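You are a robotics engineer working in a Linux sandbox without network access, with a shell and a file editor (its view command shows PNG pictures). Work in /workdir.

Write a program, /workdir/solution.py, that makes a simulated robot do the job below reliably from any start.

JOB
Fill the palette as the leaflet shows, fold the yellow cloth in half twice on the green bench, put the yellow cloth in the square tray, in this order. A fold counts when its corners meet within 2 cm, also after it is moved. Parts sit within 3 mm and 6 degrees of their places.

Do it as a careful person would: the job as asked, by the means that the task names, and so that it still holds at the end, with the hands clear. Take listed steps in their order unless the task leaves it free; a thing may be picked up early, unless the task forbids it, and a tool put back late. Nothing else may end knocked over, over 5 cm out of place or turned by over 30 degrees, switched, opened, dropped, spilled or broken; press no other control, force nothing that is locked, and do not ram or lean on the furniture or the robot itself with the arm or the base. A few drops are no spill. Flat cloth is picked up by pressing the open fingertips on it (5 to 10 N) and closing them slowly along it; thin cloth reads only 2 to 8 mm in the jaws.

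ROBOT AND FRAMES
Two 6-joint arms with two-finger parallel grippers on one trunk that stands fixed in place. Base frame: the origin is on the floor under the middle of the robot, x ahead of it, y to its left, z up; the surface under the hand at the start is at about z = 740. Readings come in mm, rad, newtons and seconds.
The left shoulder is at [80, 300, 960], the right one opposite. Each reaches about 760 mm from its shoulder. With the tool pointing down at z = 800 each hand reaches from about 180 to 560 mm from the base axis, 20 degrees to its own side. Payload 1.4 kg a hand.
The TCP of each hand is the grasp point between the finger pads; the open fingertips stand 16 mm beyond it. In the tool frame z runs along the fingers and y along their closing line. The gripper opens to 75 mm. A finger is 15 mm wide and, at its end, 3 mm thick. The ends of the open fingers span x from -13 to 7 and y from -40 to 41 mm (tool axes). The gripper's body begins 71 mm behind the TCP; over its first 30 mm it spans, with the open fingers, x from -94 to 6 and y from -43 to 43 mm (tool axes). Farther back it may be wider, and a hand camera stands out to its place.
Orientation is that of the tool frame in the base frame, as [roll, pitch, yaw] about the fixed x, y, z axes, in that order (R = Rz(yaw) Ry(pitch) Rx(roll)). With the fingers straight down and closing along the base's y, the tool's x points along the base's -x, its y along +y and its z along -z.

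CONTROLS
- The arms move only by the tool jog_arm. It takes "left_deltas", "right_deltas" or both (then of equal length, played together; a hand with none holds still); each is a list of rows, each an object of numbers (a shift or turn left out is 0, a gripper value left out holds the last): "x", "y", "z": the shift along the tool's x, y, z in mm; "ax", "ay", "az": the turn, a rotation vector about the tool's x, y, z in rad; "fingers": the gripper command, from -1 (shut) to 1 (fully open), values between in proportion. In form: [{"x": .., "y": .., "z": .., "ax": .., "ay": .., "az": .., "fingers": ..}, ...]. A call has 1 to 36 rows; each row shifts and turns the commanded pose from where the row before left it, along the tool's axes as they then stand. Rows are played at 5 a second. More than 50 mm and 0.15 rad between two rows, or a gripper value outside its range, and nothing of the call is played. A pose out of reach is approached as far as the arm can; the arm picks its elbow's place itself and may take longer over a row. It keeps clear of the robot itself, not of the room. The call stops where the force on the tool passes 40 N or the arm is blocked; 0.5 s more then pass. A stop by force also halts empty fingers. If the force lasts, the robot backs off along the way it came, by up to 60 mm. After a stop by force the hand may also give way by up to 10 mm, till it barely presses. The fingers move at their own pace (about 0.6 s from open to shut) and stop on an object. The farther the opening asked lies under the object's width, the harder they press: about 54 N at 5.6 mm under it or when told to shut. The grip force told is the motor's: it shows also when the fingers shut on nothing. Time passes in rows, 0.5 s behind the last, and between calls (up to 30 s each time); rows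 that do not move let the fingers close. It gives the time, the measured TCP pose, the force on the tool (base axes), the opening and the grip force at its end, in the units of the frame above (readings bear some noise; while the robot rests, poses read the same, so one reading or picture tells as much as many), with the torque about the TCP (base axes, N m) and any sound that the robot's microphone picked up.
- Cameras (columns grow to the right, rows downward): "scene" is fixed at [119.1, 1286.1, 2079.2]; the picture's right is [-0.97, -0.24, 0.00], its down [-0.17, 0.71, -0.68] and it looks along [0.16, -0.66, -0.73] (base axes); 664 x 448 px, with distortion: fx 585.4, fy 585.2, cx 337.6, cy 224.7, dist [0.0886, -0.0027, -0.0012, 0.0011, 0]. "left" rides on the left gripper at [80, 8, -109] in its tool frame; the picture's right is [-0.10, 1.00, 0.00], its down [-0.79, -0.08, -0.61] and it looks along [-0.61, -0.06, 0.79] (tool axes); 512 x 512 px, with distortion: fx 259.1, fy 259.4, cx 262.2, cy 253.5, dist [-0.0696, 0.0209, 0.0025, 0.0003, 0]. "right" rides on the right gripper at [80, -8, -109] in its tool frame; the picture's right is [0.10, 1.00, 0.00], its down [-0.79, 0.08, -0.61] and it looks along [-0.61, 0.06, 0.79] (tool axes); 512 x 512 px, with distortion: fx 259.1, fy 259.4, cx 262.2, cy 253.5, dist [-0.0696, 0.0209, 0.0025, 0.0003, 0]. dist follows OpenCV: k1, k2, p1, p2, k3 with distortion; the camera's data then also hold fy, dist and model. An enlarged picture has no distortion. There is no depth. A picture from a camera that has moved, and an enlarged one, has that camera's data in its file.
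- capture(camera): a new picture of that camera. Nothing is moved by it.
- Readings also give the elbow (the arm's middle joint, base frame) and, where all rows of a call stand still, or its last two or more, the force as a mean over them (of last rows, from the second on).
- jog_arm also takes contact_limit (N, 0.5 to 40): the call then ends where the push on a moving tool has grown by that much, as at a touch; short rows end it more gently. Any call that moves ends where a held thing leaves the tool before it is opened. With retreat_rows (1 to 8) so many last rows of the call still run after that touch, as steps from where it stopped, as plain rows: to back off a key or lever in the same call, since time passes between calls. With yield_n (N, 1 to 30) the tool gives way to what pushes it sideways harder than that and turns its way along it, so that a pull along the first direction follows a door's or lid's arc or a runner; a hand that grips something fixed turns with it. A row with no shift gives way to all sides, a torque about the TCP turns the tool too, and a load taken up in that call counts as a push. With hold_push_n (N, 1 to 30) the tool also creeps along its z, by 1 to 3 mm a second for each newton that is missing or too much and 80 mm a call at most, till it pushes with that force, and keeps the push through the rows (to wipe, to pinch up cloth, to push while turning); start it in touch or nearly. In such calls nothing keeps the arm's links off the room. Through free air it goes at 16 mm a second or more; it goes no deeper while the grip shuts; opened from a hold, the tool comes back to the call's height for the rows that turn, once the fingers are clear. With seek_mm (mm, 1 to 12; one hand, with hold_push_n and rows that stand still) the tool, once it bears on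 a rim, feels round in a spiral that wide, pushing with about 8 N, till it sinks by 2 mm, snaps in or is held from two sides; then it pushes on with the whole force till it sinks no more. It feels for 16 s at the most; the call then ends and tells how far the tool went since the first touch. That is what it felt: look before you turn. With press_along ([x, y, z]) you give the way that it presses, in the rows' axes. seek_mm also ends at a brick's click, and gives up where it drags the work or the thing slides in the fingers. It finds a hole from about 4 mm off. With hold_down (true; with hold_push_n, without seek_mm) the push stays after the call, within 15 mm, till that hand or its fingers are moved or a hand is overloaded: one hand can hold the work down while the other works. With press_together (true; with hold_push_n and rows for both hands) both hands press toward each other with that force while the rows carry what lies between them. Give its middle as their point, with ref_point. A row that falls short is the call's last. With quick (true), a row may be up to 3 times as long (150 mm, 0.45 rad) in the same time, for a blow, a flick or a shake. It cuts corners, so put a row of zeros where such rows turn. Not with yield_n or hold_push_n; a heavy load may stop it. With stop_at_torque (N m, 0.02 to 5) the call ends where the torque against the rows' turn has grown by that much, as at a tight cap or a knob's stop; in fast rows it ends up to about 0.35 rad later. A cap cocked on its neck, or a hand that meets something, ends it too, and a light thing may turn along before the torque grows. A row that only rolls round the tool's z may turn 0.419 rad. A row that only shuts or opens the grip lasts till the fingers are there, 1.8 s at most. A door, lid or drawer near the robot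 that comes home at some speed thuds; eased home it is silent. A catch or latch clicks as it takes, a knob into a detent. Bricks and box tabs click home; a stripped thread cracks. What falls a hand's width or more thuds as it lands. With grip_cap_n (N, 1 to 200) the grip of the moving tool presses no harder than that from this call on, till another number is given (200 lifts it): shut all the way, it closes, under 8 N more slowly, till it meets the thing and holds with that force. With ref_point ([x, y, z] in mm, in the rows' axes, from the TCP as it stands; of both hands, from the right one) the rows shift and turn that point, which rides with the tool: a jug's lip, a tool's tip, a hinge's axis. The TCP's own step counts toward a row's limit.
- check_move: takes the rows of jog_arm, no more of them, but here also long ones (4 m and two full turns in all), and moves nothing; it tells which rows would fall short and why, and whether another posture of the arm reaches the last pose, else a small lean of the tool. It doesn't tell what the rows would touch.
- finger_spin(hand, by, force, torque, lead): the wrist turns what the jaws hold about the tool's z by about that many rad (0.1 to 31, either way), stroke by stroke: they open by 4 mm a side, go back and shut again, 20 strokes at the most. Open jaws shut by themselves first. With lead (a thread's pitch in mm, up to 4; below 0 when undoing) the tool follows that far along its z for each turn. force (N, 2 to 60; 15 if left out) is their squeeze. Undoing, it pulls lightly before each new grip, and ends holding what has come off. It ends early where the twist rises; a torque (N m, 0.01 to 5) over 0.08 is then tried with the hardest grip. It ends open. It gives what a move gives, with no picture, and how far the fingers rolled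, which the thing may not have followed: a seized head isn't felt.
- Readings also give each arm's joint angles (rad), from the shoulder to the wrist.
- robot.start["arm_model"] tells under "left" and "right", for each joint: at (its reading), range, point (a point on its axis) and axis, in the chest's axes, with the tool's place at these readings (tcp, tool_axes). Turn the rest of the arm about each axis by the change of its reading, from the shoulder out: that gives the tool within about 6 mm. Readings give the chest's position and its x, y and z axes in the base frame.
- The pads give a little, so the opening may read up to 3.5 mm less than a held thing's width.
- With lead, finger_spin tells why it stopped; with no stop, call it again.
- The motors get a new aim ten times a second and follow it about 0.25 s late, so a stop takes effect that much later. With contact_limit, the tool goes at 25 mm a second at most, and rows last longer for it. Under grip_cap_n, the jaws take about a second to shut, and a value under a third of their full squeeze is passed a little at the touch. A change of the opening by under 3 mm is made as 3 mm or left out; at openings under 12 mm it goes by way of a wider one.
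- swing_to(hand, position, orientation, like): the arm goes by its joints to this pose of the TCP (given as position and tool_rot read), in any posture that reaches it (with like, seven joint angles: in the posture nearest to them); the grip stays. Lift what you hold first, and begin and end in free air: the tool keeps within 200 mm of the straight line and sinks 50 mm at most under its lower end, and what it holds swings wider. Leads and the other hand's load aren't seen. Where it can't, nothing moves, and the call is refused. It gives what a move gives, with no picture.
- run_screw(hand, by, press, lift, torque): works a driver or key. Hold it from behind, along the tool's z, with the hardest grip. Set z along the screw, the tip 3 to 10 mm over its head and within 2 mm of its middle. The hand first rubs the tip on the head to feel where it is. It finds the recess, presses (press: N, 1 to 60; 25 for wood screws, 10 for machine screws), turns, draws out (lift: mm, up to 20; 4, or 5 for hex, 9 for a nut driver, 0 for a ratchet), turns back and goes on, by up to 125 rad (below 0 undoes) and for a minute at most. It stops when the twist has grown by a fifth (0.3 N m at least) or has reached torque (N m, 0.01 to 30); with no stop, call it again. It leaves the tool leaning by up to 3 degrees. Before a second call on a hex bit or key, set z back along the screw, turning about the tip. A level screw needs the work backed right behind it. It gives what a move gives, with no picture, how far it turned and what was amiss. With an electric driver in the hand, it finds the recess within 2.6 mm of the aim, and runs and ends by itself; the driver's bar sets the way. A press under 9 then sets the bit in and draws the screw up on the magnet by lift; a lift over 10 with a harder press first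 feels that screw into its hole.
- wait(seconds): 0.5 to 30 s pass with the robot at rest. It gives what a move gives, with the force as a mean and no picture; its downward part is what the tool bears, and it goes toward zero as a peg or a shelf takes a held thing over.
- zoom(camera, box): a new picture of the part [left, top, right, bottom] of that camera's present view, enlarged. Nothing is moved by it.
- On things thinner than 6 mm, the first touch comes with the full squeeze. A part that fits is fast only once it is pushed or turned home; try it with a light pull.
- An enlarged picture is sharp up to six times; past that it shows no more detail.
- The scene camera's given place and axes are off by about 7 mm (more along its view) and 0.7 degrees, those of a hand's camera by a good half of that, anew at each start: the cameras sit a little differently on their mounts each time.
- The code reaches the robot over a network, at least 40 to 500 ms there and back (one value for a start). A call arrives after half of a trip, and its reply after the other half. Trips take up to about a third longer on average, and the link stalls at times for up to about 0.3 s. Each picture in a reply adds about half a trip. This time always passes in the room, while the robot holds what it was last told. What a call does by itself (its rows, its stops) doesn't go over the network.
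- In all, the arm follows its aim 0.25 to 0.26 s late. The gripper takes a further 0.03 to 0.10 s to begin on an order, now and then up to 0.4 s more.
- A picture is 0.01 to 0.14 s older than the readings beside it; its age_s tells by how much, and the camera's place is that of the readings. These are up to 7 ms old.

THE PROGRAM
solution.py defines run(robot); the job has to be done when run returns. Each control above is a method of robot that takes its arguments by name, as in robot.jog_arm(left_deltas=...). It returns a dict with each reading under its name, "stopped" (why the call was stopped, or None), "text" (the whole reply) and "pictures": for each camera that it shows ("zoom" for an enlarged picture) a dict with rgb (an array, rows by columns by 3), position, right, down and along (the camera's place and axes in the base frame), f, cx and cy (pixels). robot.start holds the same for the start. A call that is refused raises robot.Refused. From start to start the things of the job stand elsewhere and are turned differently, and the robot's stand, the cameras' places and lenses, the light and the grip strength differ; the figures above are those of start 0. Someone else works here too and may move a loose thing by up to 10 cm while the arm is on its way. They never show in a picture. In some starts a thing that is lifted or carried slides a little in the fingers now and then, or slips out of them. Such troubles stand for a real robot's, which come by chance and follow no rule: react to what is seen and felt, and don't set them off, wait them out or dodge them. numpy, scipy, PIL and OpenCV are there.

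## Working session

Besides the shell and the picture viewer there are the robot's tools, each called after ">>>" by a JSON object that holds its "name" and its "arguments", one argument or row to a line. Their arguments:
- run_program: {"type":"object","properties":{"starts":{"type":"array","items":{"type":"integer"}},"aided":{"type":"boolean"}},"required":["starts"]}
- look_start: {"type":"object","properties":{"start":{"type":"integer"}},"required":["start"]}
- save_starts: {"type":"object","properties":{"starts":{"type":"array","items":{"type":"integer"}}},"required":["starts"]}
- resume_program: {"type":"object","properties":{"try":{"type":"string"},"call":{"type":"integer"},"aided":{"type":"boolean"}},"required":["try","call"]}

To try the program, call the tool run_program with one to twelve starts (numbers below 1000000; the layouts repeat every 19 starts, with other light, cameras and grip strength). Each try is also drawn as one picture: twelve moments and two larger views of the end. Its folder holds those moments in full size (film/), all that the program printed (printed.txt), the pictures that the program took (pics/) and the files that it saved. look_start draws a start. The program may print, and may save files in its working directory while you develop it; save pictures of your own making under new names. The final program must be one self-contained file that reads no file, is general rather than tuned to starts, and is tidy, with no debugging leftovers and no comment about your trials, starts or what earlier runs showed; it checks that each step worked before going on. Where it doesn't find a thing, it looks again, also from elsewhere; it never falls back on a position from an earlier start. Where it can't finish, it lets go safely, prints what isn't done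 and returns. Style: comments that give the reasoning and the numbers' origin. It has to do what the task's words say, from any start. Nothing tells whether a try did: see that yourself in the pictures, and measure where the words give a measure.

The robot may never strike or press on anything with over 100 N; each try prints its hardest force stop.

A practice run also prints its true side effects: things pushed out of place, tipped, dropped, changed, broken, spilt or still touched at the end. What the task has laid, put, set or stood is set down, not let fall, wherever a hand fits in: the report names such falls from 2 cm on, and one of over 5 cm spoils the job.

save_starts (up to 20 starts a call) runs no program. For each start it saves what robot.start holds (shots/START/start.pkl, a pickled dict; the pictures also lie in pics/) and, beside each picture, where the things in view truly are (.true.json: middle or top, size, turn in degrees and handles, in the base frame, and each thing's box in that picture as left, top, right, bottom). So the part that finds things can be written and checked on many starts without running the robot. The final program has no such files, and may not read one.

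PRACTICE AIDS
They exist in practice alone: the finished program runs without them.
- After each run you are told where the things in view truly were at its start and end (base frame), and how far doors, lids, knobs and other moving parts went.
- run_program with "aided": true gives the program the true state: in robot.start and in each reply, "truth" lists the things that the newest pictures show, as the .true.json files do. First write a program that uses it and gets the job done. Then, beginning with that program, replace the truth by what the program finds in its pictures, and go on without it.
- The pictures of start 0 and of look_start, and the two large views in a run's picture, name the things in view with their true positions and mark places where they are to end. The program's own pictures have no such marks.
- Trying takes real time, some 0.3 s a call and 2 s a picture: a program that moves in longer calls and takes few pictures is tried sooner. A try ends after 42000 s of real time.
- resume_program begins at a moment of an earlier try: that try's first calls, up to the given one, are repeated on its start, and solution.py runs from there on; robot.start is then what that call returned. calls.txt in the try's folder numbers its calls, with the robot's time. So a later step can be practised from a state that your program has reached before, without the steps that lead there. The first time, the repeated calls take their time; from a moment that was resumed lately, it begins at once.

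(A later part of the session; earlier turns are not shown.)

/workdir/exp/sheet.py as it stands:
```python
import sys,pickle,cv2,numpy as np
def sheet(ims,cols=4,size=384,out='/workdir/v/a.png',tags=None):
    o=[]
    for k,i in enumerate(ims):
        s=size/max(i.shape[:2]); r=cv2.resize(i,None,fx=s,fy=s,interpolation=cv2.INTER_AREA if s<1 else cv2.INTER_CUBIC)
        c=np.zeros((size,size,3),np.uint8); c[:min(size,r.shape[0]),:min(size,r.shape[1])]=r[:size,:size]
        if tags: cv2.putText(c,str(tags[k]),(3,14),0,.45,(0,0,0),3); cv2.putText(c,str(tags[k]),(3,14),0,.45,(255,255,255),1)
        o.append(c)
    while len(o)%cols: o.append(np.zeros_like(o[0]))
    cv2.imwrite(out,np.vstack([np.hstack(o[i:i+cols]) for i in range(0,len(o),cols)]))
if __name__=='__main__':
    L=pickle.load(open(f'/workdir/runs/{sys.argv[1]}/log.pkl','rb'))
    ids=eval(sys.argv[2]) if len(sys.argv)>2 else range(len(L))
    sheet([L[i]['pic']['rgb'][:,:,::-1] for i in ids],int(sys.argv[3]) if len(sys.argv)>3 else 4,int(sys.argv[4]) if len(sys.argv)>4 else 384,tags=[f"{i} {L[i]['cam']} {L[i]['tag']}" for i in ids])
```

View /workdir/v/a.png

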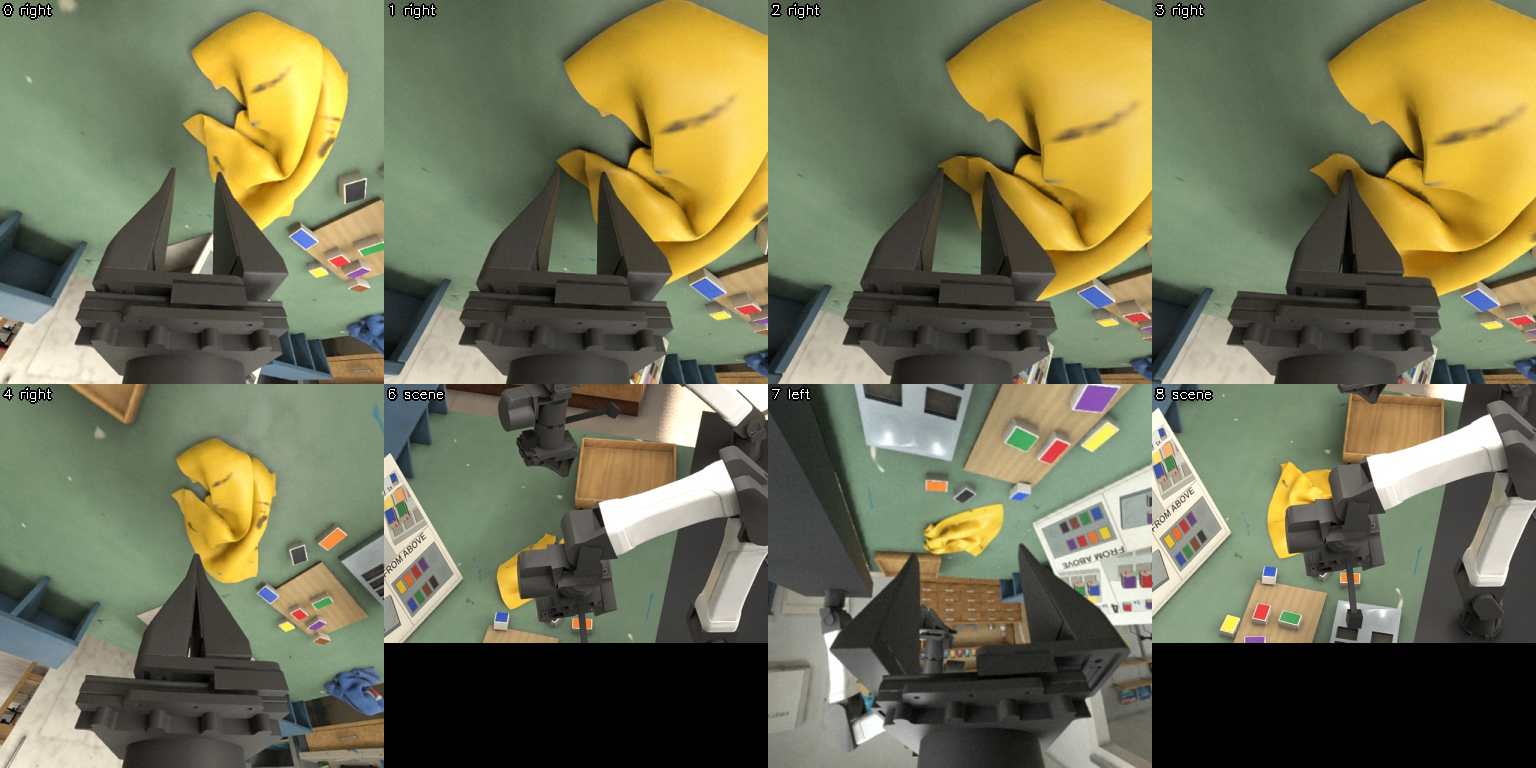

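```bash
cd /workdir; python3 -c "import torch" ; python3 -c "import sklearn"; python3 -c "import mujoco"; python3 -c "import numba"; python3 -c "import matplotlib"; which gcc g++ cc; free -g; df -h /workdir | tail -1
mkdir -p src; cat > src/10_base.py <<'E'
import cv2
import numpy as np
from scipy import ndimage
from scipy.optimize import least_squares
from scipy.spatial.transform import Rotation

# Lengths are in mm and angles in rad. A pose is a 4 x 4 matrix in the base frame.
DEG = np.pi / 180
UP = np.array([0.0, 0.0, 1.0])
BENCH = 740.0  # height of the bench top; the calibration takes it as its datum


class GiveUp(Exception):
    """A step can't be done."""


class Disturbed(Exception):
    """A move didn't run as planned; the step has to look again and start over."""


# ------------------------------------------------------------------ geometry

def rot_x(a):
    c, s = np.cos(a), np.sin(a)
    return np.array([[1, 0, 0], [0, c, -s], [0, s, c]])


def rot_y(a):
    c, s = np.cos(a), np.sin(a)
    return np.array([[c, 0, s], [0, 1, 0], [-s, 0, c]])


def rot_z(a):
    c, s = np.cos(a), np.sin(a)
    return np.array([[c, -s, 0], [s, c, 0], [0, 0, 1]])


def rot(vector):
    return cv2.Rodrigues(np.array(vector, float))[0]


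def rot_vector(R):
    return Rotation.from_matrix(R).as_rotvec()


def pose(p=(0, 0, 0), R=np.eye(3)):
    T = np.eye(4)
    T[:3, :3], T[:3, 3] = R, p
    return T


def inverse(T):
    return pose(-T[:3, :3].T @ T[:3, 3], T[:3, :3].T)


def apply(T, points):
    return np.asarray(points, float) @ T[:3, :3].T + T[:3, 3]


def shifted(T, by):
    return pose(T[:3, 3] + by, T[:3, :3])


def norm(v):
    return np.linalg.norm(v, axis=-1)


def unit(v):
    v = np.asarray(v, float)
    return v / np.maximum(norm(v), 1e-9)[..., None]


def heading(v):
    return np.arctan2(v[1], v[0])


def level(angle):
    """The level unit vector with that heading."""
    return np.array([np.cos(angle), np.sin(angle), 0.0])


def wrap(angle):
    return (angle + np.pi) % (2 * np.pi) - np.pi


def at_height(xy, z):
    return np.array([xy[0], xy[1], z], float)


def hand_down(yaw, lean=0.0, toward=None):
    """Fingers down with the camera looking along `yaw`, then leant so that they point `toward` a heading."""
    toward = yaw if toward is None else toward
    return rot_z(toward) @ rot_y(-lean) @ rot_z(yaw - toward) @ rot_y(np.pi)


# ------------------------------------------------------------------ the arms

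# Link lengths of robot.start["arm_model"], brought to zero angles. Joints: base yaw, three
# parallel pitches, wrist yaw, roll. The left arm is the mirror image of the right one.
UPPER_ARM, FOREARM, WRIST, SHOULDER_OUT = 264.0, np.array([-60.0, 0, 245.0]), 74.0, 20.0
WRIST_TO_TCP = np.array([44.0, 0, 166.3])
# The joints' ranges; the elbow's begins where the arm is straight (0.24 rad).
JOINT_LOW = np.array([-2.5, -1.53, 0.30, -1.53, -1.53, -2.05])
JOINT_HIGH = np.array([2.5, 2.05, 3.05, 1.53, 1.53, 2.05])
ROW_MM, ROW_RAD, CALL_ROWS = 45.0, 0.135, 36  # just inside the limits of jog_arm
JAW = 75.0


class Arm:
    """Kinematics of one arm, and the map between the poses that are read and the true ones."""

    def __init__(self, name, start):
        self.name = name
        self.side = 1 if name == "left" else -1
        self.base = np.array([60.0, 300.0 * self.side, 960.0])
        self.update(start)
        self.aim = self.read                # the commanded pose, in the terms of the readings
        self.opening = self.width           # the commanded opening
        self.given_mount = inverse(self.read) @ camera_pose(start["pictures"][name])
        self.set_errors(np.zeros(15))

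    def update(self, reply):
        turn = Rotation.from_euler("xyz", reply[self.name + "_tool_rot"]).as_matrix()
        self.read = pose(reply[self.name + "_position"], turn)
        self.width = reply[self.name + "_gripper_width"]
        self.force = np.array(reply[self.name + "_ft_force"])

    def set_errors(self, errors):
        """Six joint zero errors, three sags under gravity, the shift and the turn of the camera."""
        self.errors = errors
        self.mount = pose(self.given_mount[:3, 3] + errors[9:12], rot(errors[12:15]) @ self.given_mount[:3, :3])

    def bend(self, q):
        """How far the links stand from their motors: a zero error, and a sag that grows with the lever."""
        upper, fore, hand = np.sin(q[1]), np.sin(q[1] + q[2] - 0.24), np.sin(q[1] + q[2] + q[3])
        levers = [0, upper + 0.6 * fore + 0.2 * hand - 0.8, fore + 0.3 * hand - 0.9, hand, 0, 0]
        return self.errors[:6] + np.r_[0, self.errors[6:9], 0, 0] * levers

    def forward(self, q):
        pitch = np.cumsum(q[1:4])
        wrist = (rot_y(pitch[0]) @ UP * UPPER_ARM + rot_y(pitch[1]) @ FOREARM
                 + rot_y(pitch[2]) @ UP * WRIST + [SHOULDER_OUT, 0, 0])
        R = rot_z(q[0]) @ rot_y(pitch[2]) @ rot_x(q[4]) @ rot_z(q[5])
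        return pose(self.base + rot_z(q[0]) @ wrist + R @ WRIST_TO_TCP, R)

    def joints(self, T):
        """The elbow-up joint angles of a pose; too far away, they are those of the straight arm."""
        wrist = T[:3, 3] - T[:3, :3] @ WRIST_TO_TCP - self.base
        yaw = heading(wrist)
        M = rot_z(-yaw) @ T[:3, :3]
        pitch = np.arctan2(M[0, 2], M[2, 2]) % (2 * np.pi)
        out = norm(wrist[:2]) - SHOULDER_OUT - WRIST * np.sin(pitch)
        up = wrist[2] - WRIST * np.cos(pitch)
        fore = norm(FOREARM)
        bow = np.arccos(np.clip((out ** 2 + up ** 2 - UPPER_ARM ** 2 - fore ** 2) / (2 * UPPER_ARM * fore), -1, 1))
        shoulder = np.arctan2(out, up) - np.arctan2(fore * np.sin(bow), UPPER_ARM + fore * np.cos(bow))
        elbow = bow + np.arctan2(-FOREARM[0], FOREARM[2])
        return np.array([yaw, shoulder, elbow, pitch - shoulder - elbow,
                         -np.arcsin(np.clip(M[1, 2], -1, 1)), np.arctan2(M[1, 0], M[1, 1])])

    def true_of(self, read):
        q = self.joints(read)
        return self.forward(q + self.bend(q))

    def motors_for(self, T):
        q = self.joints(T)
        return q - self.bend(q - self.bend(q))

    def slack(self, T):
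        """How far (rad) the nearest joint is from its end at a true pose; below 0 it is out of reach."""
        q = self.joints(T)
        if q[2] < JOINT_LOW[2]:
            return -1.0
        q = q - self.bend(q)
        return min((q - JOINT_LOW).min(), (JOINT_HIGH - q).min())

    @property
    def pose(self):
        return self.true_of(self.read)

    @property
    def goal(self):
        """The true pose that the present command stands for."""
        return self.true_of(self.aim)

    def between(self, start, q_end, share):
        """A straight line for the TCP, with the turn of a move by joints, which never winds the wrist up."""
        q_start = self.joints(start)
        by_joints = self.forward(q_start + share * (q_end - q_start))
        straight = pose((1 - share) * start[:3, 3] + share * self.forward(q_end)[:3, 3], by_joints[:3, :3])
        for part in np.linspace(1, 0, 11):
            T = shifted(by_joints, part * (straight[:3, 3] - by_joints[:3, 3]))
            q = self.joints(T)
            if np.all(q > JOINT_LOW) and np.all(q < JOINT_HIGH):
                break
        return T


class Rig:
    """The robot: moves in true poses, and pictures with true camera poses."""

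    def __init__(self, robot):
        self.robot = robot
        self.left, self.right = Arm("left", robot.start), Arm("right", robot.start)
        self.arms = (self.left, self.right)

    def other(self, arm):
        return self.right if arm is self.left else self.left

    def take(self, reply):
        for arm in self.arms:
            arm.update(reply)
        return reply

    def wait(self, seconds=0.5):
        self.take(self.robot.wait(seconds=seconds))

    def send(self, rows, **options):
        """Plays rows ({arm: list}); gives why they were stopped, or None."""
        for first in range(0, len(next(iter(rows.values()))), CALL_ROWS):
            deltas = {arm.name + "_deltas": part[first:first + CALL_ROWS] for arm, part in rows.items()}
            reply = self.take(self.robot.jog_arm(**deltas, **options))
            if reply["stopped"]:
                return reply["stopped"]
        return None

    def play(self, paths, step=ROW_MM, opening=None, **options):
        """Moves the arms together through true poses ({arm: [poses]}), `step` mm a row at most."""
        aims = {arm: [arm.aim] for arm in paths}
        for ends in zip(*paths.values()):
            if any(arm.slack(T) < 0 for arm, T in zip(paths, ends)):
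                raise Disturbed("a pose is out of reach")
            goals = [arm.motors_for(T) for arm, T in zip(paths, ends)]
            count = 1
            while True:
                legs = [[aims[arm][-1]] + [arm.between(aims[arm][-1], q, (i + 1) / count) for i in range(count)]
                        for arm, q in zip(paths, goals)]
                steps = [inverse(a) @ b for leg in legs for a, b in zip(leg, leg[1:])]
                excess = max(max(norm(d[:3, 3]) / step, norm(rot_vector(d[:3, :3])) / ROW_RAD) for d in steps)
                if excess <= 1:
                    break
                count = int(np.ceil(count * excess))
            for arm, leg in zip(paths, legs):
                aims[arm] += leg[1:]
        rows = {}
        for arm, chain in aims.items():
            if opening is not None:
                arm.opening = opening
            steps = [inverse(a) @ b for a, b in zip(chain, chain[1:])]
            rows[arm] = [dict(zip(("x", "y", "z", "ax", "ay", "az", "fingers"),
                                  map(float, [*d[:3, 3], *rot_vector(d[:3, :3]), finger_command(arm.opening)])))
                         for d in steps]
        stopped = self.send(rows, **options)
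        for arm, chain in aims.items():
            # In free air the tool rests within 4 mm and a degree of its command. After a stop or
            # a row that fell short, the robot has put the command where the tool is.
            miss = inverse(chain[-1]) @ arm.read
            lost = stopped or norm(miss[:3, 3]) > 12 or norm(rot_vector(miss[:3, :3])) > 4 * DEG
            arm.aim = arm.read if lost else chain[-1]
            stopped = stopped or (lost and "the hand fell short") or None
        return stopped

    def move_both(self, paths, **options):
        stopped = self.play(paths, **options)
        if stopped:
            raise Disturbed(stopped)

    def move(self, arm, *path, **options):
        self.move_both({arm: list(path)}, **options)

    def look(self, arm, box=None):
        """A picture of a hand's camera, enlarged to a box of its pixels if one is given."""
        if box is None:
            picture = self.robot.capture(camera=arm.name)["pictures"][arm.name]
        else:
            picture = self.robot.zoom(camera=arm.name, box=[int(v) for v in box])["pictures"]["zoom"]
        arm.read = camera_pose(picture) @ inverse(arm.given_mount)
        return View(picture, arm)


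def finger_command(opening):
    return float(np.clip(2 * opening / JAW - 1, -1, 1))


def camera_pose(picture):
    axes = np.column_stack([picture["right"], picture["down"], picture["along"]])
    return pose(picture["position"], Rotation.from_matrix(axes).as_matrix())
E
cat > src/20_view.py <<'E'


# ------------------------------------------------------------------ pictures

class View:
    """A picture of a hand's camera with its lens and its true pose."""

    def __init__(self, picture, arm):
        self.rgb = picture["rgb"]
        self.focal = np.array([picture["f"], picture.get("fy", picture["f"])], float)
        self.centre = np.array([picture["cx"], picture["cy"]], float)
        self.dist = np.array(picture.get("dist", np.zeros(5)), float)
        self.arm, self.read, self.width = arm, arm.read, arm.width

    @property
    def pose(self):
        return self.arm.true_of(self.read) @ self.arm.mount

    def pixels(self, local):
        """Pixels of points that are given in the camera's frame."""
        depth = np.maximum(local[..., 2], 1.0)
        x, y = local[..., 0] / depth, local[..., 1] / depth
        k1, k2, p1, p2, k3 = self.dist
        r = np.minimum(x * x + y * y, 4.0)
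        gain = 1 + r * (k1 + r * (k2 + r * k3))
        bent = [x * gain + 2 * p1 * x * y + p2 * (r + 2 * x * x), y * gain + p1 * (r + 2 * y * y) + 2 * p2 * x * y]
        return np.stack(bent, -1) * self.focal + self.centre

    def project(self, points):
        return self.pixels(apply(inverse(self.pose), points))

    def local_rays(self, pixels):
        K = np.array([[self.focal[0], 0, self.centre[0]], [0, self.focal[1], self.centre[1]], [0, 0, 1]])
        flat = cv2.undistortPointsIter(np.array(pixels, float).reshape(-1, 1, 2), K, self.dist, None, None,
                                       (cv2.TERM_CRITERIA_COUNT, 12, 0)).reshape(-1, 2)
        return np.column_stack([flat, np.ones(len(flat))]).reshape(np.shape(pixels)[:-1] + (3,))

    def on_plane(self, pixels, z):
        T = self.pose
        rays = self.local_rays(pixels) @ T[:3, :3].T
        return T[:3, 3] + rays * (z - T[2, 3]) / np.minimum(rays[..., 2:], -0.05)

    def inside(self, pixels, margin=2):
        return np.all((pixels > margin) & (pixels < np.array(self.rgb.shape[1::-1]) - 1 - margin), axis=-1)

    def from_above(self, image, grid, z):
        """An image of this view as it lies on a level plane; 0 where the view doesn't reach."""
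        pixels = self.project(grid.points(z)).astype(np.float32)
        return cv2.remap(image.astype(np.float32), pixels[..., 0], pixels[..., 1], cv2.INTER_LINEAR)


class Grid:
    """A map of the bench: columns run along the base's x, rows along its y."""

    def __init__(self, low, high, cell):
        self.low, self.cell = np.array(low[:2], float), cell
        self.shape = tuple(np.ceil((np.array(high[:2]) - self.low) / cell).astype(int)[::-1] + 1)

    def points(self, z):
        rows, columns = np.indices(self.shape)
        return np.dstack([self.low[0] + columns * self.cell, self.low[1] + rows * self.cell, np.full(self.shape, z)])

    def place(self, cells):
        """Base x, y of (column, row)."""
        return self.low + np.asarray(cells, float) * self.cell

    def cells(self, points):
        return (np.asarray(points, float)[..., :2] - self.low) / self.cell

    def sample(self, image, points):
        return sample(image, self.cells(points))


def sample(image, pixels):
    return ndimage.map_coordinates(np.asarray(image, np.float32), [pixels[..., 1], pixels[..., 0]], order=1, mode="nearest")


def blur(image, sigma):
    return cv2.GaussianBlur(np.asarray(image, np.float32), (0, 0), sigma)


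def rectangle_edges(middle, half, z, spacing):
    """Points along a level rectangle's sides, clear of its corners, and their outward normals."""
    points, normals = [], []
    for axis in (0, 1):
        for sign in (-1, 1):
            span = half[1 - axis] - 2
            for along in np.linspace(-span, span, max(2, int(2 * span / spacing))):
                normal = np.eye(3)[axis] * sign
                points.append(at_height(middle, z) + normal * half[axis] + np.eye(3)[1 - axis] * along)
                normals.append(normal)
    return np.array(points), np.array(normals)


def find_edges(image, pixels, directions, reach):
    """The steepest rise along each direction within `reach` pixels: its offset and its height."""
    span = np.arange(-reach - 1, reach + 1.01, 0.5)
    values = sample(image, pixels[:, None] + directions[:, None] * span[:, None])
    rise, middle = values[:, 4:] - values[:, :-4], span[2:-2]
    peak, each = np.clip(rise.argmax(1), 1, rise.shape[1] - 2), np.arange(len(pixels))
    before, top, after = rise[each, peak - 1], rise[each, peak], rise[each, peak + 1]
    fraction = np.clip(0.5 * (before - after) / np.minimum(before - 2 * top + after, -1e-6), -1, 1)
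    return middle[peak] + 0.5 * fraction, top


def fit_edges(view, image, T, points, normals, reaches, least_rise, usable=None, prior=None):
    """Refines a thing's pose T in the camera's frame, till its edges lie where the image rises along their normals.

    `prior` holds the tolerated shifts and turns of the first guess, in the thing's axes. Gives
    the pose and, for each point, whether an edge was found there.
    """
    tangents = np.cross(normals, UP)
    guess = T
    for reach in reaches:
        pixels = view.pixels(apply(T, points))
        across = unit(view.pixels(apply(T, points + tangents)) - pixels)[:, ::-1] * [1, -1]
        across *= np.sign(((view.pixels(apply(T, points + normals)) - pixels) * across).sum(1))[:, None]
        offset, rise = find_edges(image, pixels, across, reach)
        seen = (rise > least_rise) & view.inside(pixels)
        if usable is not None:
            seen &= sample(usable, pixels) > 0.99
        if seen.sum() < 8:
            return guess, np.zeros(len(points), bool)
        target = pixels + across * offset[:, None]

        def misses(change):
            moved = T @ pose(change[:3], rot(change[3:]))
            return ((view.pixels(apply(moved, points)) - target) * across).sum(1)

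        for _ in range(4):
            miss = misses(np.zeros(6))
            slopes = np.column_stack([(misses(1e-4 * e) - miss) / 1e-4 for e in np.eye(6)])
            weights = seen / (1 + (miss / (reach / 5)) ** 2)
            gone = inverse(guess) @ T
            hold = np.full(6, 1e-6) if prior is None else 1 / np.square(prior)
            change = -np.linalg.solve(slopes.T @ (slopes * weights[:, None]) + np.diag(hold),
                                      slopes.T @ (weights * miss) + hold * np.r_[gone[:3, 3], rot_vector(gone[:3, :3])])
            T = T @ pose(change[:3], rot(change[3:]))
    return T, seen & (np.abs(misses(np.zeros(6))) < 0.4 * reaches[-1])
E
cat > exp/e3.py <<'E'
import pickle,time,os
np.set_printoptions(precision=2,suppress=True,linewidth=170)
def run(robot):
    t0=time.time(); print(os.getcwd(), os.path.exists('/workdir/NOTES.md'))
    rig=Rig(robot); L,R=rig.left,rig.right; log=[]
    def snap(arm,tag,box=None):
        v=rig.look(arm,box); log.append(dict(cam=arm.name,tag=tag,pic=dict(rgb=v.rgb,f=v.focal,c=v.centre),T=v.pose,L=L.pose,R=R.pose,w=(L.width,R.width))); return v
    def box(arm,p,half):
        v=View(robot.start['pictures'][arm.name],arm); u=v.project(p); return np.clip([u[0]-half,u[1]-half,u[0]+half,u[1]+half],0,512)
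    TL=pose([380,90,880],hand_down(0)); rig.move(R,pose([300,-250,960],hand_down(0))); rig.move(L,TL)
    rig.move(R,pose([400,-70,860],hand_down(1.57,0.8)))
    snap(R,'side'); snap(R,'side',box(R,TL[:3,3]+[0,-37,0],70))
    rig.move(L,pose([380,90,880],hand_down(-1.57)))
    snap(R,'back'); snap(R,'back',box(R,TL[:3,3],80))
    rig.move(L,pose([380,90,880],hand_down(-1.57)),opening=0)
    snap(R,'back',box(R,TL[:3,3],60))
    rig.move(R,pose([300,-250,960],hand_down(0)))
    for o in (75,50,25,0):
        rig.move(L,pose([300,130,860],hand_down(0)),opening=o); rig.wait(); snap(L,f'open {L.width}'); snap(L,'z',[170,150,362,342])
    print('t',time.time()-t0)
    rng=np.random.default_rng(0)
    for k in range(6):
        T=pose([250+rng.uniform(0,100),300+rng.uniform(-80,80),830],hand_down(1.57*(-1)**(k//3)))
        rig.move(L,shifted(T,[0,0,20]),T,opening=40)
        s=''
        for i in range(5):
            e=T@inverse(L.pose); d=T[:3,3]-L.pose[:3,3]; s+=f'{d} {norm(rot_vector(e[:3,:3]))/DEG:.2f}| '
            rig.move(L,shifted(L.goal,d))
        d=T[:3,3]-L.pose[:3,3]; s+=f'{d}'
        rig.move(L,shifted(L.goal,[0,0,-10]),step=3); print(s,'down',T[:3,3]-[0,0,10]-L.pose[:3,3])
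    print('t',time.time()-t0)
    r=robot.jog_arm(left_deltas=[{'z':-45}]*9); print(r['text'][:700],r['stopped'])
    pickle.dump(log,open('log.pkl','wb'))
E
cat src/10_base.py src/20_view.py exp/e3.py > solution.py
```

```text
               total        used        free      shared  buff/cache   available
Mem:               3           0           3           0           0           3
Swap:              0           0           0
/dev/vda        252G  1.5G   80G   2% /
Traceback (most recent call last):
  File "<string>", line 1, in <module>
    import torch
ModuleNotFoundError: No module named 'torch'
Traceback (most recent call last):
  File "<string>", line 1, in <module>
    import sklearn
ModuleNotFoundError: No module named 'sklearn'
Traceback (most recent call last):
  File "<string>", line 1, in <module>
    import numba
ModuleNotFoundError: No module named 'numba'
Traceback (most recent call last):
  File "<string>", line 1, in <module>
    import matplotlib
ModuleNotFoundError: No module named 'matplotlib'
which: no gcc in (/usr/local/sbin:/usr/local/bin:/usr/sbin:/usr/bin:/sbin:/bin)
which: no g++ in (/usr/local/sbin:/usr/local/bin:/usr/sbin:/usr/bin:/sbin:/bin)
which: no cc in (/usr/local/sbin:/usr/local/bin:/usr/sbin:/usr/bin:/sbin:/bin)
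```

>>> {"name": "run_program", "arguments": {
  "starts": [2]
}}

```text
start 2: the program ran to its end; ended at 85 s after 70 calls; force stops 0; side effects: none; picture: runs/006_start2/film.png
truly, at the start (base frame, mm): china palette middle [308.0, 375.0, 748.0], turned -95.0 degrees; yellow paint pan middle [577.0, 383.0, 749.0], turned 132.0 degrees; orange paint pan middle [397.0, 215.0, 749.0], turned -163.0 degrees; red paint pan middle [500.0, 348.0, 758.0], turned 0.0 degrees; purple paint pan middle [479.0, 419.0, 758.0], turned -91.0 degrees; blue paint pan middle [472.0, 226.0, 749.0], turned -121.0 degrees; green paint pan middle [441.0, 356.0, 758.0], turned 65.0 degrees; brown paint pan middle [548.0, 498.0, 754.0], turned 169.0 degrees; black paint pan middle [314.0, 205.0, 749.0], turned 27.0 degrees; yellow cloth middle [431.0, 45.0, 760.0], its own corners [[369.0, 46.0, 741.0], [443.0, -25.0, 741.0], [477.0, -25.0, 741.0], [461.0, 190.0, 741.0]], 28% lying open; green bench top [600.0, 300.0, 740.0], turned -90.0 degrees; square tray top [325.0, -214.0, 745.0], turned -85.0 degrees; square tray middle [325.0, -214.0, 755.0], turned -85.0 degrees; pan board middle [465.0, 380.0, 744.0], turned -90.0 degrees
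truly, at the end (base frame, mm): china palette middle [308.0, 375.0, 748.0], turned -95.0 degrees; yellow paint pan middle [577.0, 383.0, 749.0], turned 132.0 degrees; orange paint pan middle [397.0, 215.0, 749.0], turned -163.0 degrees; red paint pan middle [500.0, 348.0, 758.0], turned 0.0 degrees; purple paint pan middle [479.0, 419.0, 758.0], turned -91.0 degrees; blue paint pan middle [472.0, 226.0, 749.0], turned -121.0 degrees; green paint pan middle [441.0, 356.0, 758.0], turned 65.0 degrees; brown paint pan middle [548.0, 498.0, 754.0], turned 169.0 degrees; black paint pan middle [314.0, 205.0, 749.0], turned 27.0 degrees; yellow cloth middle [431.0, 45.0, 760.0], its own corners [[369.0, 46.0, 741.0], [443.0, -25.0, 741.0], [477.0, -25.0, 741.0], [461.0, 190.0, 741.0]], 28% lying open; green bench top [600.0, 300.0, 740.0], turned -90.0 degrees; square tray top [325.0, -214.0, 745.0], turned -85.0 degrees; square tray middle [325.0, -214.0, 755.0], turned -85.0 degrees; pan board middle [465.0, 380.0, 744.0], turned -90.0 degrees; painted wood block middle [470.0, -300.0, 563.0], turned -90.0 degrees
/workdir/runs/006_start2 True
t 107.49133944511414
[ 0.5   0.27 -1.8 ] 0.27| [-1.    0.07  0.8 ] 0.27| [ 0.4  -0.43  1.1 ] 0.21| [ 0.5  -0.03  0.9 ] 0.35| [1.5  0.07 0.  ] 0.40| [-1.1   0.07 -1.5 ] down [-1.5  -0.13 -2.5 ]
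[-0.3   0.24 -2.2 ] 0.26| [-0.4   0.04  0.3 ] 0.25| [-0.3   0.14  0.3 ] 0.25| [-0.3   0.14  0.3 ] 0.25| [ 0.7  -0.16 -0.1 ] 0.26| [ 0.3  -0.06  0.2 ] down [-0.   -0.16  0.2 ]
[-0.07 -0.66 -2.2 ] 0.30| [-0.17  0.14  0.5 ] 0.31| [ 0.63 -0.16  0.6 ] 0.31| [0.53 0.34 0.7 ] 0.36| [-0.27  0.24  0.3 ] 0.38| [-0.17 -0.16  0.2 ] down [-0.77 -0.46 -1.4 ]
[ 0.76 -0.68 -3.4 ] 0.29| [-0.34 -0.38  0.8 ] 0.29| [-0.34  0.72  0.7 ] 0.34| [0.66 0.62 0.9 ] 0.38| [0.46 0.42 0.9 ] 0.41| [ 0.16 -0.18 -0.  ] down [-1.34 -0.18 -3.  ]
[ 0.26 -0.69 -2.4 ] 0.12| [-0.54  0.41 -0.2 ] 0.19| [0.06 0.11 0.3 ] 0.19| [0.06 0.11 0.4 ] 0.19| [ 0.36 -0.09  0.4 ] 0.23| [ 0.26 -0.09  0.4 ] down [-0.94  0.21 -1.8 ]
[-0.21  0.84 -2.8 ] 0.64| [0.59 0.64 0.  ] 0.66| [ 0.59  0.34 -0.  ] 0.66| [0.59 0.44 0.  ] 0.66| [ 0.59 -0.16  0.7 ] 0.66| [ 0.49 -0.36  0.7 ] down [-1.21 -0.26 -0.5 ]
t 250.58990001678467
time: 85.0
left_position: [332.8, 222.5, 1032.7]
left_tool_rot: [3.138, 0.007, 1.565]
left_ft_force: [1.2, -0.6, 1.1]
left_ft_torque: [-0.04, 0.01, -0.05]
left_gripper_width: 39.9
left_grip_force: 0.0
left_joint angles: [0.417, 0.113, 0.0, 1.492, 1.527, 1.566, -1.159]
left_elbow: [105.9, 280.0, 1222.2]
left hand out of reach, approached as far as the arm can: row 5 (row 5: joint 4 at its end (1 is at the shoulder); short by 11.0 mm and 0.0 rad)
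right_position: [299.4, -249.3, 960.3]
right_tool_rot: [3.14, -0.004, -3.138]
right_ft_force: [0.0, 0.5, 1.3]
right_ft_torque: [0.04, -0.02, -0.01]
right_gripper_width: 75.0
right_grip_force: 0.1
right_joint angles: [0.176, 0.066, 0.0, 1.836, 1.241, 1 None
```

```bash
cd /workdir; python3 exp/sheet.py $(ls runs | tail -1) "[0,1,2,3,4,6,10,12]"
```

```text
(no output)
```

View /workdir/v/a.png

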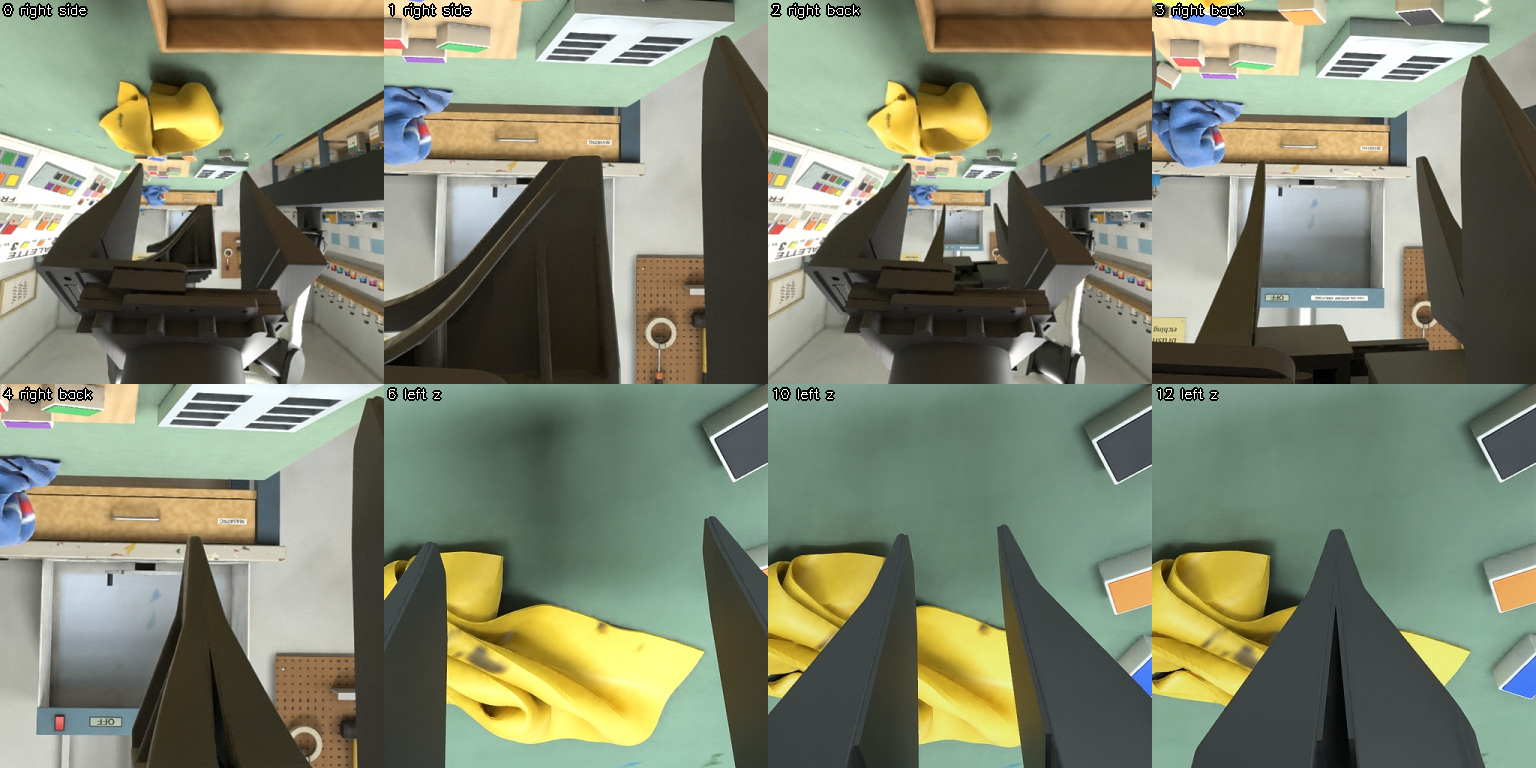

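>>> {"name": "save_starts", "arguments": {
  "starts": [19,20,21,22,23,24,25,26,27,28,29,30,31,32,33,34,35,36,37,38]
}}

```text
shots/19: start.pkl, pics/000_scene.true.json, pics/000_right.true.json, pics/000_left.true.json
shots/20: start.pkl, pics/000_scene.true.json, pics/000_right.true.json, pics/000_left.true.json
shots/21: start.pkl, pics/000_scene.true.json, pics/000_right.true.json, pics/000_left.true.json
shots/22: start.pkl, pics/000_scene.true.json, pics/000_right.true.json, pics/000_left.true.json
shots/23: start.pkl, pics/000_scene.true.json, pics/000_right.true.json, pics/000_left.true.json
shots/24: start.pkl, pics/000_scene.true.json, pics/000_right.true.json, pics/000_left.true.json
shots/25: start.pkl, pics/000_scene.true.json, pics/000_right.true.json, pics/000_left.true.json
shots/26: start.pkl, pics/000_scene.true.json, pics/000_right.true.json, pics/000_left.true.json
shots/27: start.pkl, pics/000_scene.true.json, pics/000_right.true.json, pics/000_left.true.json
shots/28: start.pkl, pics/000_scene.true.json, pics/000_right.true.json, pics/000_left.true.json
shots/29: start.pkl, pics/000_scene.true.json, pics/000_right.true.json, pics/000_left.true.json
shots/30: start.pkl, pics/000_scene.true.json, pics/000_right.true.json, pics/000_left.true.json
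shots/31: start.pkl, pics/000_scene.true.json, pics/000_right.true.json, pics/000_left.true.json
shots/32: start.pkl, pics/000_scene.true.json, pics/000_right.true.json, pics/000_left.true.json
shots/33: start.pkl, pics/000_scene.true.json, pics/000_right.true.json, pics/000_left.true.json
shots/34: start.pkl, pics/000_scene.true.json, pics/000_right.true.json, pics/000_left.true.json
shots/35: start.pkl, pics/000_scene.true.json, pics/000_right.true.json, pics/000_left.true.json
shots/36: start.pkl, pics/000_scene.true.json, pics/000_right.true.json, pics/000_left.true.json
shots/37: start.pkl, pics/000_scene.true.json, pics/000_right.true.json, pics/000_left.true.json
shots/38: start.pkl, pics/000_scene.true.json, pics/000_right.true.json, pics/000_left.true.json
```

>>> {"name": "save_starts", "arguments": {
  "starts": [39,40,41,42,43,44,45,46,47,48,49,50,51,52,53,54,55,56,57,58]
}}

```text
shots/39: start.pkl, pics/000_scene.true.json, pics/000_right.true.json, pics/000_left.true.json
shots/40: start.pkl, pics/000_scene.true.json, pics/000_right.true.json, pics/000_left.true.json
shots/41: start.pkl, pics/000_scene.true.json, pics/000_right.true.json, pics/000_left.true.json
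shots/42: start.pkl, pics/000_scene.true.json, pics/000_right.true.json, pics/000_left.true.json
shots/43: start.pkl, pics/000_scene.true.json, pics/000_right.true.json, pics/000_left.true.json
shots/44: start.pkl, pics/000_scene.true.json, pics/000_right.true.json, pics/000_left.true.json
shots/45: start.pkl, pics/000_scene.true.json, pics/000_right.true.json, pics/000_left.true.json
shots/46: start.pkl, pics/000_scene.true.json, pics/000_right.true.json, pics/000_left.true.json
shots/47: start.pkl, pics/000_scene.true.json, pics/000_right.true.json, pics/000_left.true.json
shots/48: start.pkl, pics/000_scene.true.json, pics/000_right.true.json, pics/000_left.true.json
shots/49: start.pkl, pics/000_scene.true.json, pics/000_right.true.json, pics/000_left.true.json
shots/50: start.pkl, pics/000_scene.true.json, pics/000_right.true.json, pics/000_left.true.json
shots/51: start.pkl, pics/000_scene.true.json, pics/000_right.true.json, pics/000_left.true.json
shots/52: start.pkl, pics/000_scene.true.json, pics/000_right.true.json, pics/000_left.true.json
shots/53: start.pkl, pics/000_scene.true.json, pics/000_right.true.json, pics/000_left.true.json
shots/54: start.pkl, pics/000_scene.true.json, pics/000_right.true.json, pics/000_left.true.json
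shots/55: start.pkl, pics/000_scene.true.json, pics/000_right.true.json, pics/000_left.true.json
shots/56: start.pkl, pics/000_scene.true.json, pics/000_right.true.json, pics/000_left.true.json
shots/57: start.pkl, pics/000_scene.true.json, pics/000_right.true.json, pics/000_left.true.json
shots/58: start.pkl, pics/000_scene.true.json, pics/000_right.true.json, pics/000_left.true.json
```

```bash
cd /workdir
python3 -c "
import sys; sys.path.insert(0,'exp')
from sheet import *
ims=[cv2.imread(f'shots/{i}/pics/000_right.png')[:340] for i in range(19,59)]
o=[cv2.resize(i,(192,128),interpolation=cv2.INTER_AREA) for i in ims]
cv2.imwrite('v/a.png',np.vstack([np.hstack(o[i:i+8]) for i in range(0,40,8)]))
import json
for i in (0,19,38,57,3,22,41):
    t=json.load(open(f'shots/{i}/pics/000_scene.true.json'))['things']; print(i,[x['centre'] for x in t if 'centre' in x][:4],[x['own_corners'] for x in t if 'own_corners' in x], json.load(open(f'shots/{i}/pics/000_scene.json'))['position'],json.load(open(f'shots/{i}/pics/000_left.json'))['f'])
"
```

```text
0 [[254.0, 324.0, 748.0], [501.0, 333.0, 749.0], [309.0, 170.0, 749.0], [450.0, 298.0, 758.0]] [[[321.0, 6.0, 741.0], [405.0, -57.0, 741.0], [456.0, -59.0, 741.0], [457.0, 156.0, 741.0]]] [119.1, 1286.1, 2079.2] 259.1
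19 [[254.0, 324.0, 748.0], [501.0, 333.0, 749.0], [309.0, 170.0, 749.0], [450.0, 298.0, 758.0]] [[[321.0, 6.0, 741.0], [405.0, -57.0, 741.0], [456.0, -59.0, 741.0], [457.0, 156.0, 741.0]]] [161.4, 1220.9, 2152.4] 259.1
38 [[254.0, 324.0, 748.0], [501.0, 333.0, 749.0], [309.0, 170.0, 749.0], [450.0, 298.0, 758.0]] [[[321.0, 6.0, 741.0], [405.0, -57.0, 741.0], [456.0, -59.0, 741.0], [457.0, 156.0, 741.0]]] [-36.8, 726.4, 1485.7] 259.1
57 [[254.0, 324.0, 748.0], [501.0, 333.0, 749.0], [309.0, 170.0, 749.0], [450.0, 299.0, 758.0]] [[[321.0, 6.0, 741.0], [405.0, -57.0, 741.0], [456.0, -59.0, 741.0], [457.0, 156.0, 741.0]], [[535.0, 759.0, 741.0], [527.0, 831.0, 741.0], [629.0, 887.0, 741.0], [454.0, 783.0, 741.0]]] [436.3, 958.8, 1365.5] 259.1
3 [[309.0, 355.0, 748.0], [500.0, 411.0, 758.0], [378.0, 204.0, 749.0], [500.0, 348.0, 758.0]] [[[390.0, 145.0, 741.0], [445.0, 54.0, 741.0], [492.0, 32.0, 741.0], [565.0, 212.0, 741.0]]] [306.4, 839.1, 1536.7] 259.1
22 [[309.0, 355.0, 748.0], [500.0, 411.0, 758.0], [378.0, 204.0, 749.0], [500.0, 348.0, 758.0]] [[[390.0, 145.0, 741.0], [445.0, 54.0, 741.0], [492.0, 32.0, 741.0], [565.0, 212.0, 741.0]]] [-108.4, 1055.8, 1691.0] 259.1
41 [[309.0, 356.0, 748.0], [500.0, 411.0, 758.0], [378.0, 204.0, 749.0], [500.0, 348.0, 758.0]] [[[390.0, 145.0, 741.0], [445.0, 54.0, 741.0], [492.0, 32.0, 741.0], [565.0, 212.0, 741.0]]] [-291.1, 1004.3, 1618.2] 259.1
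```

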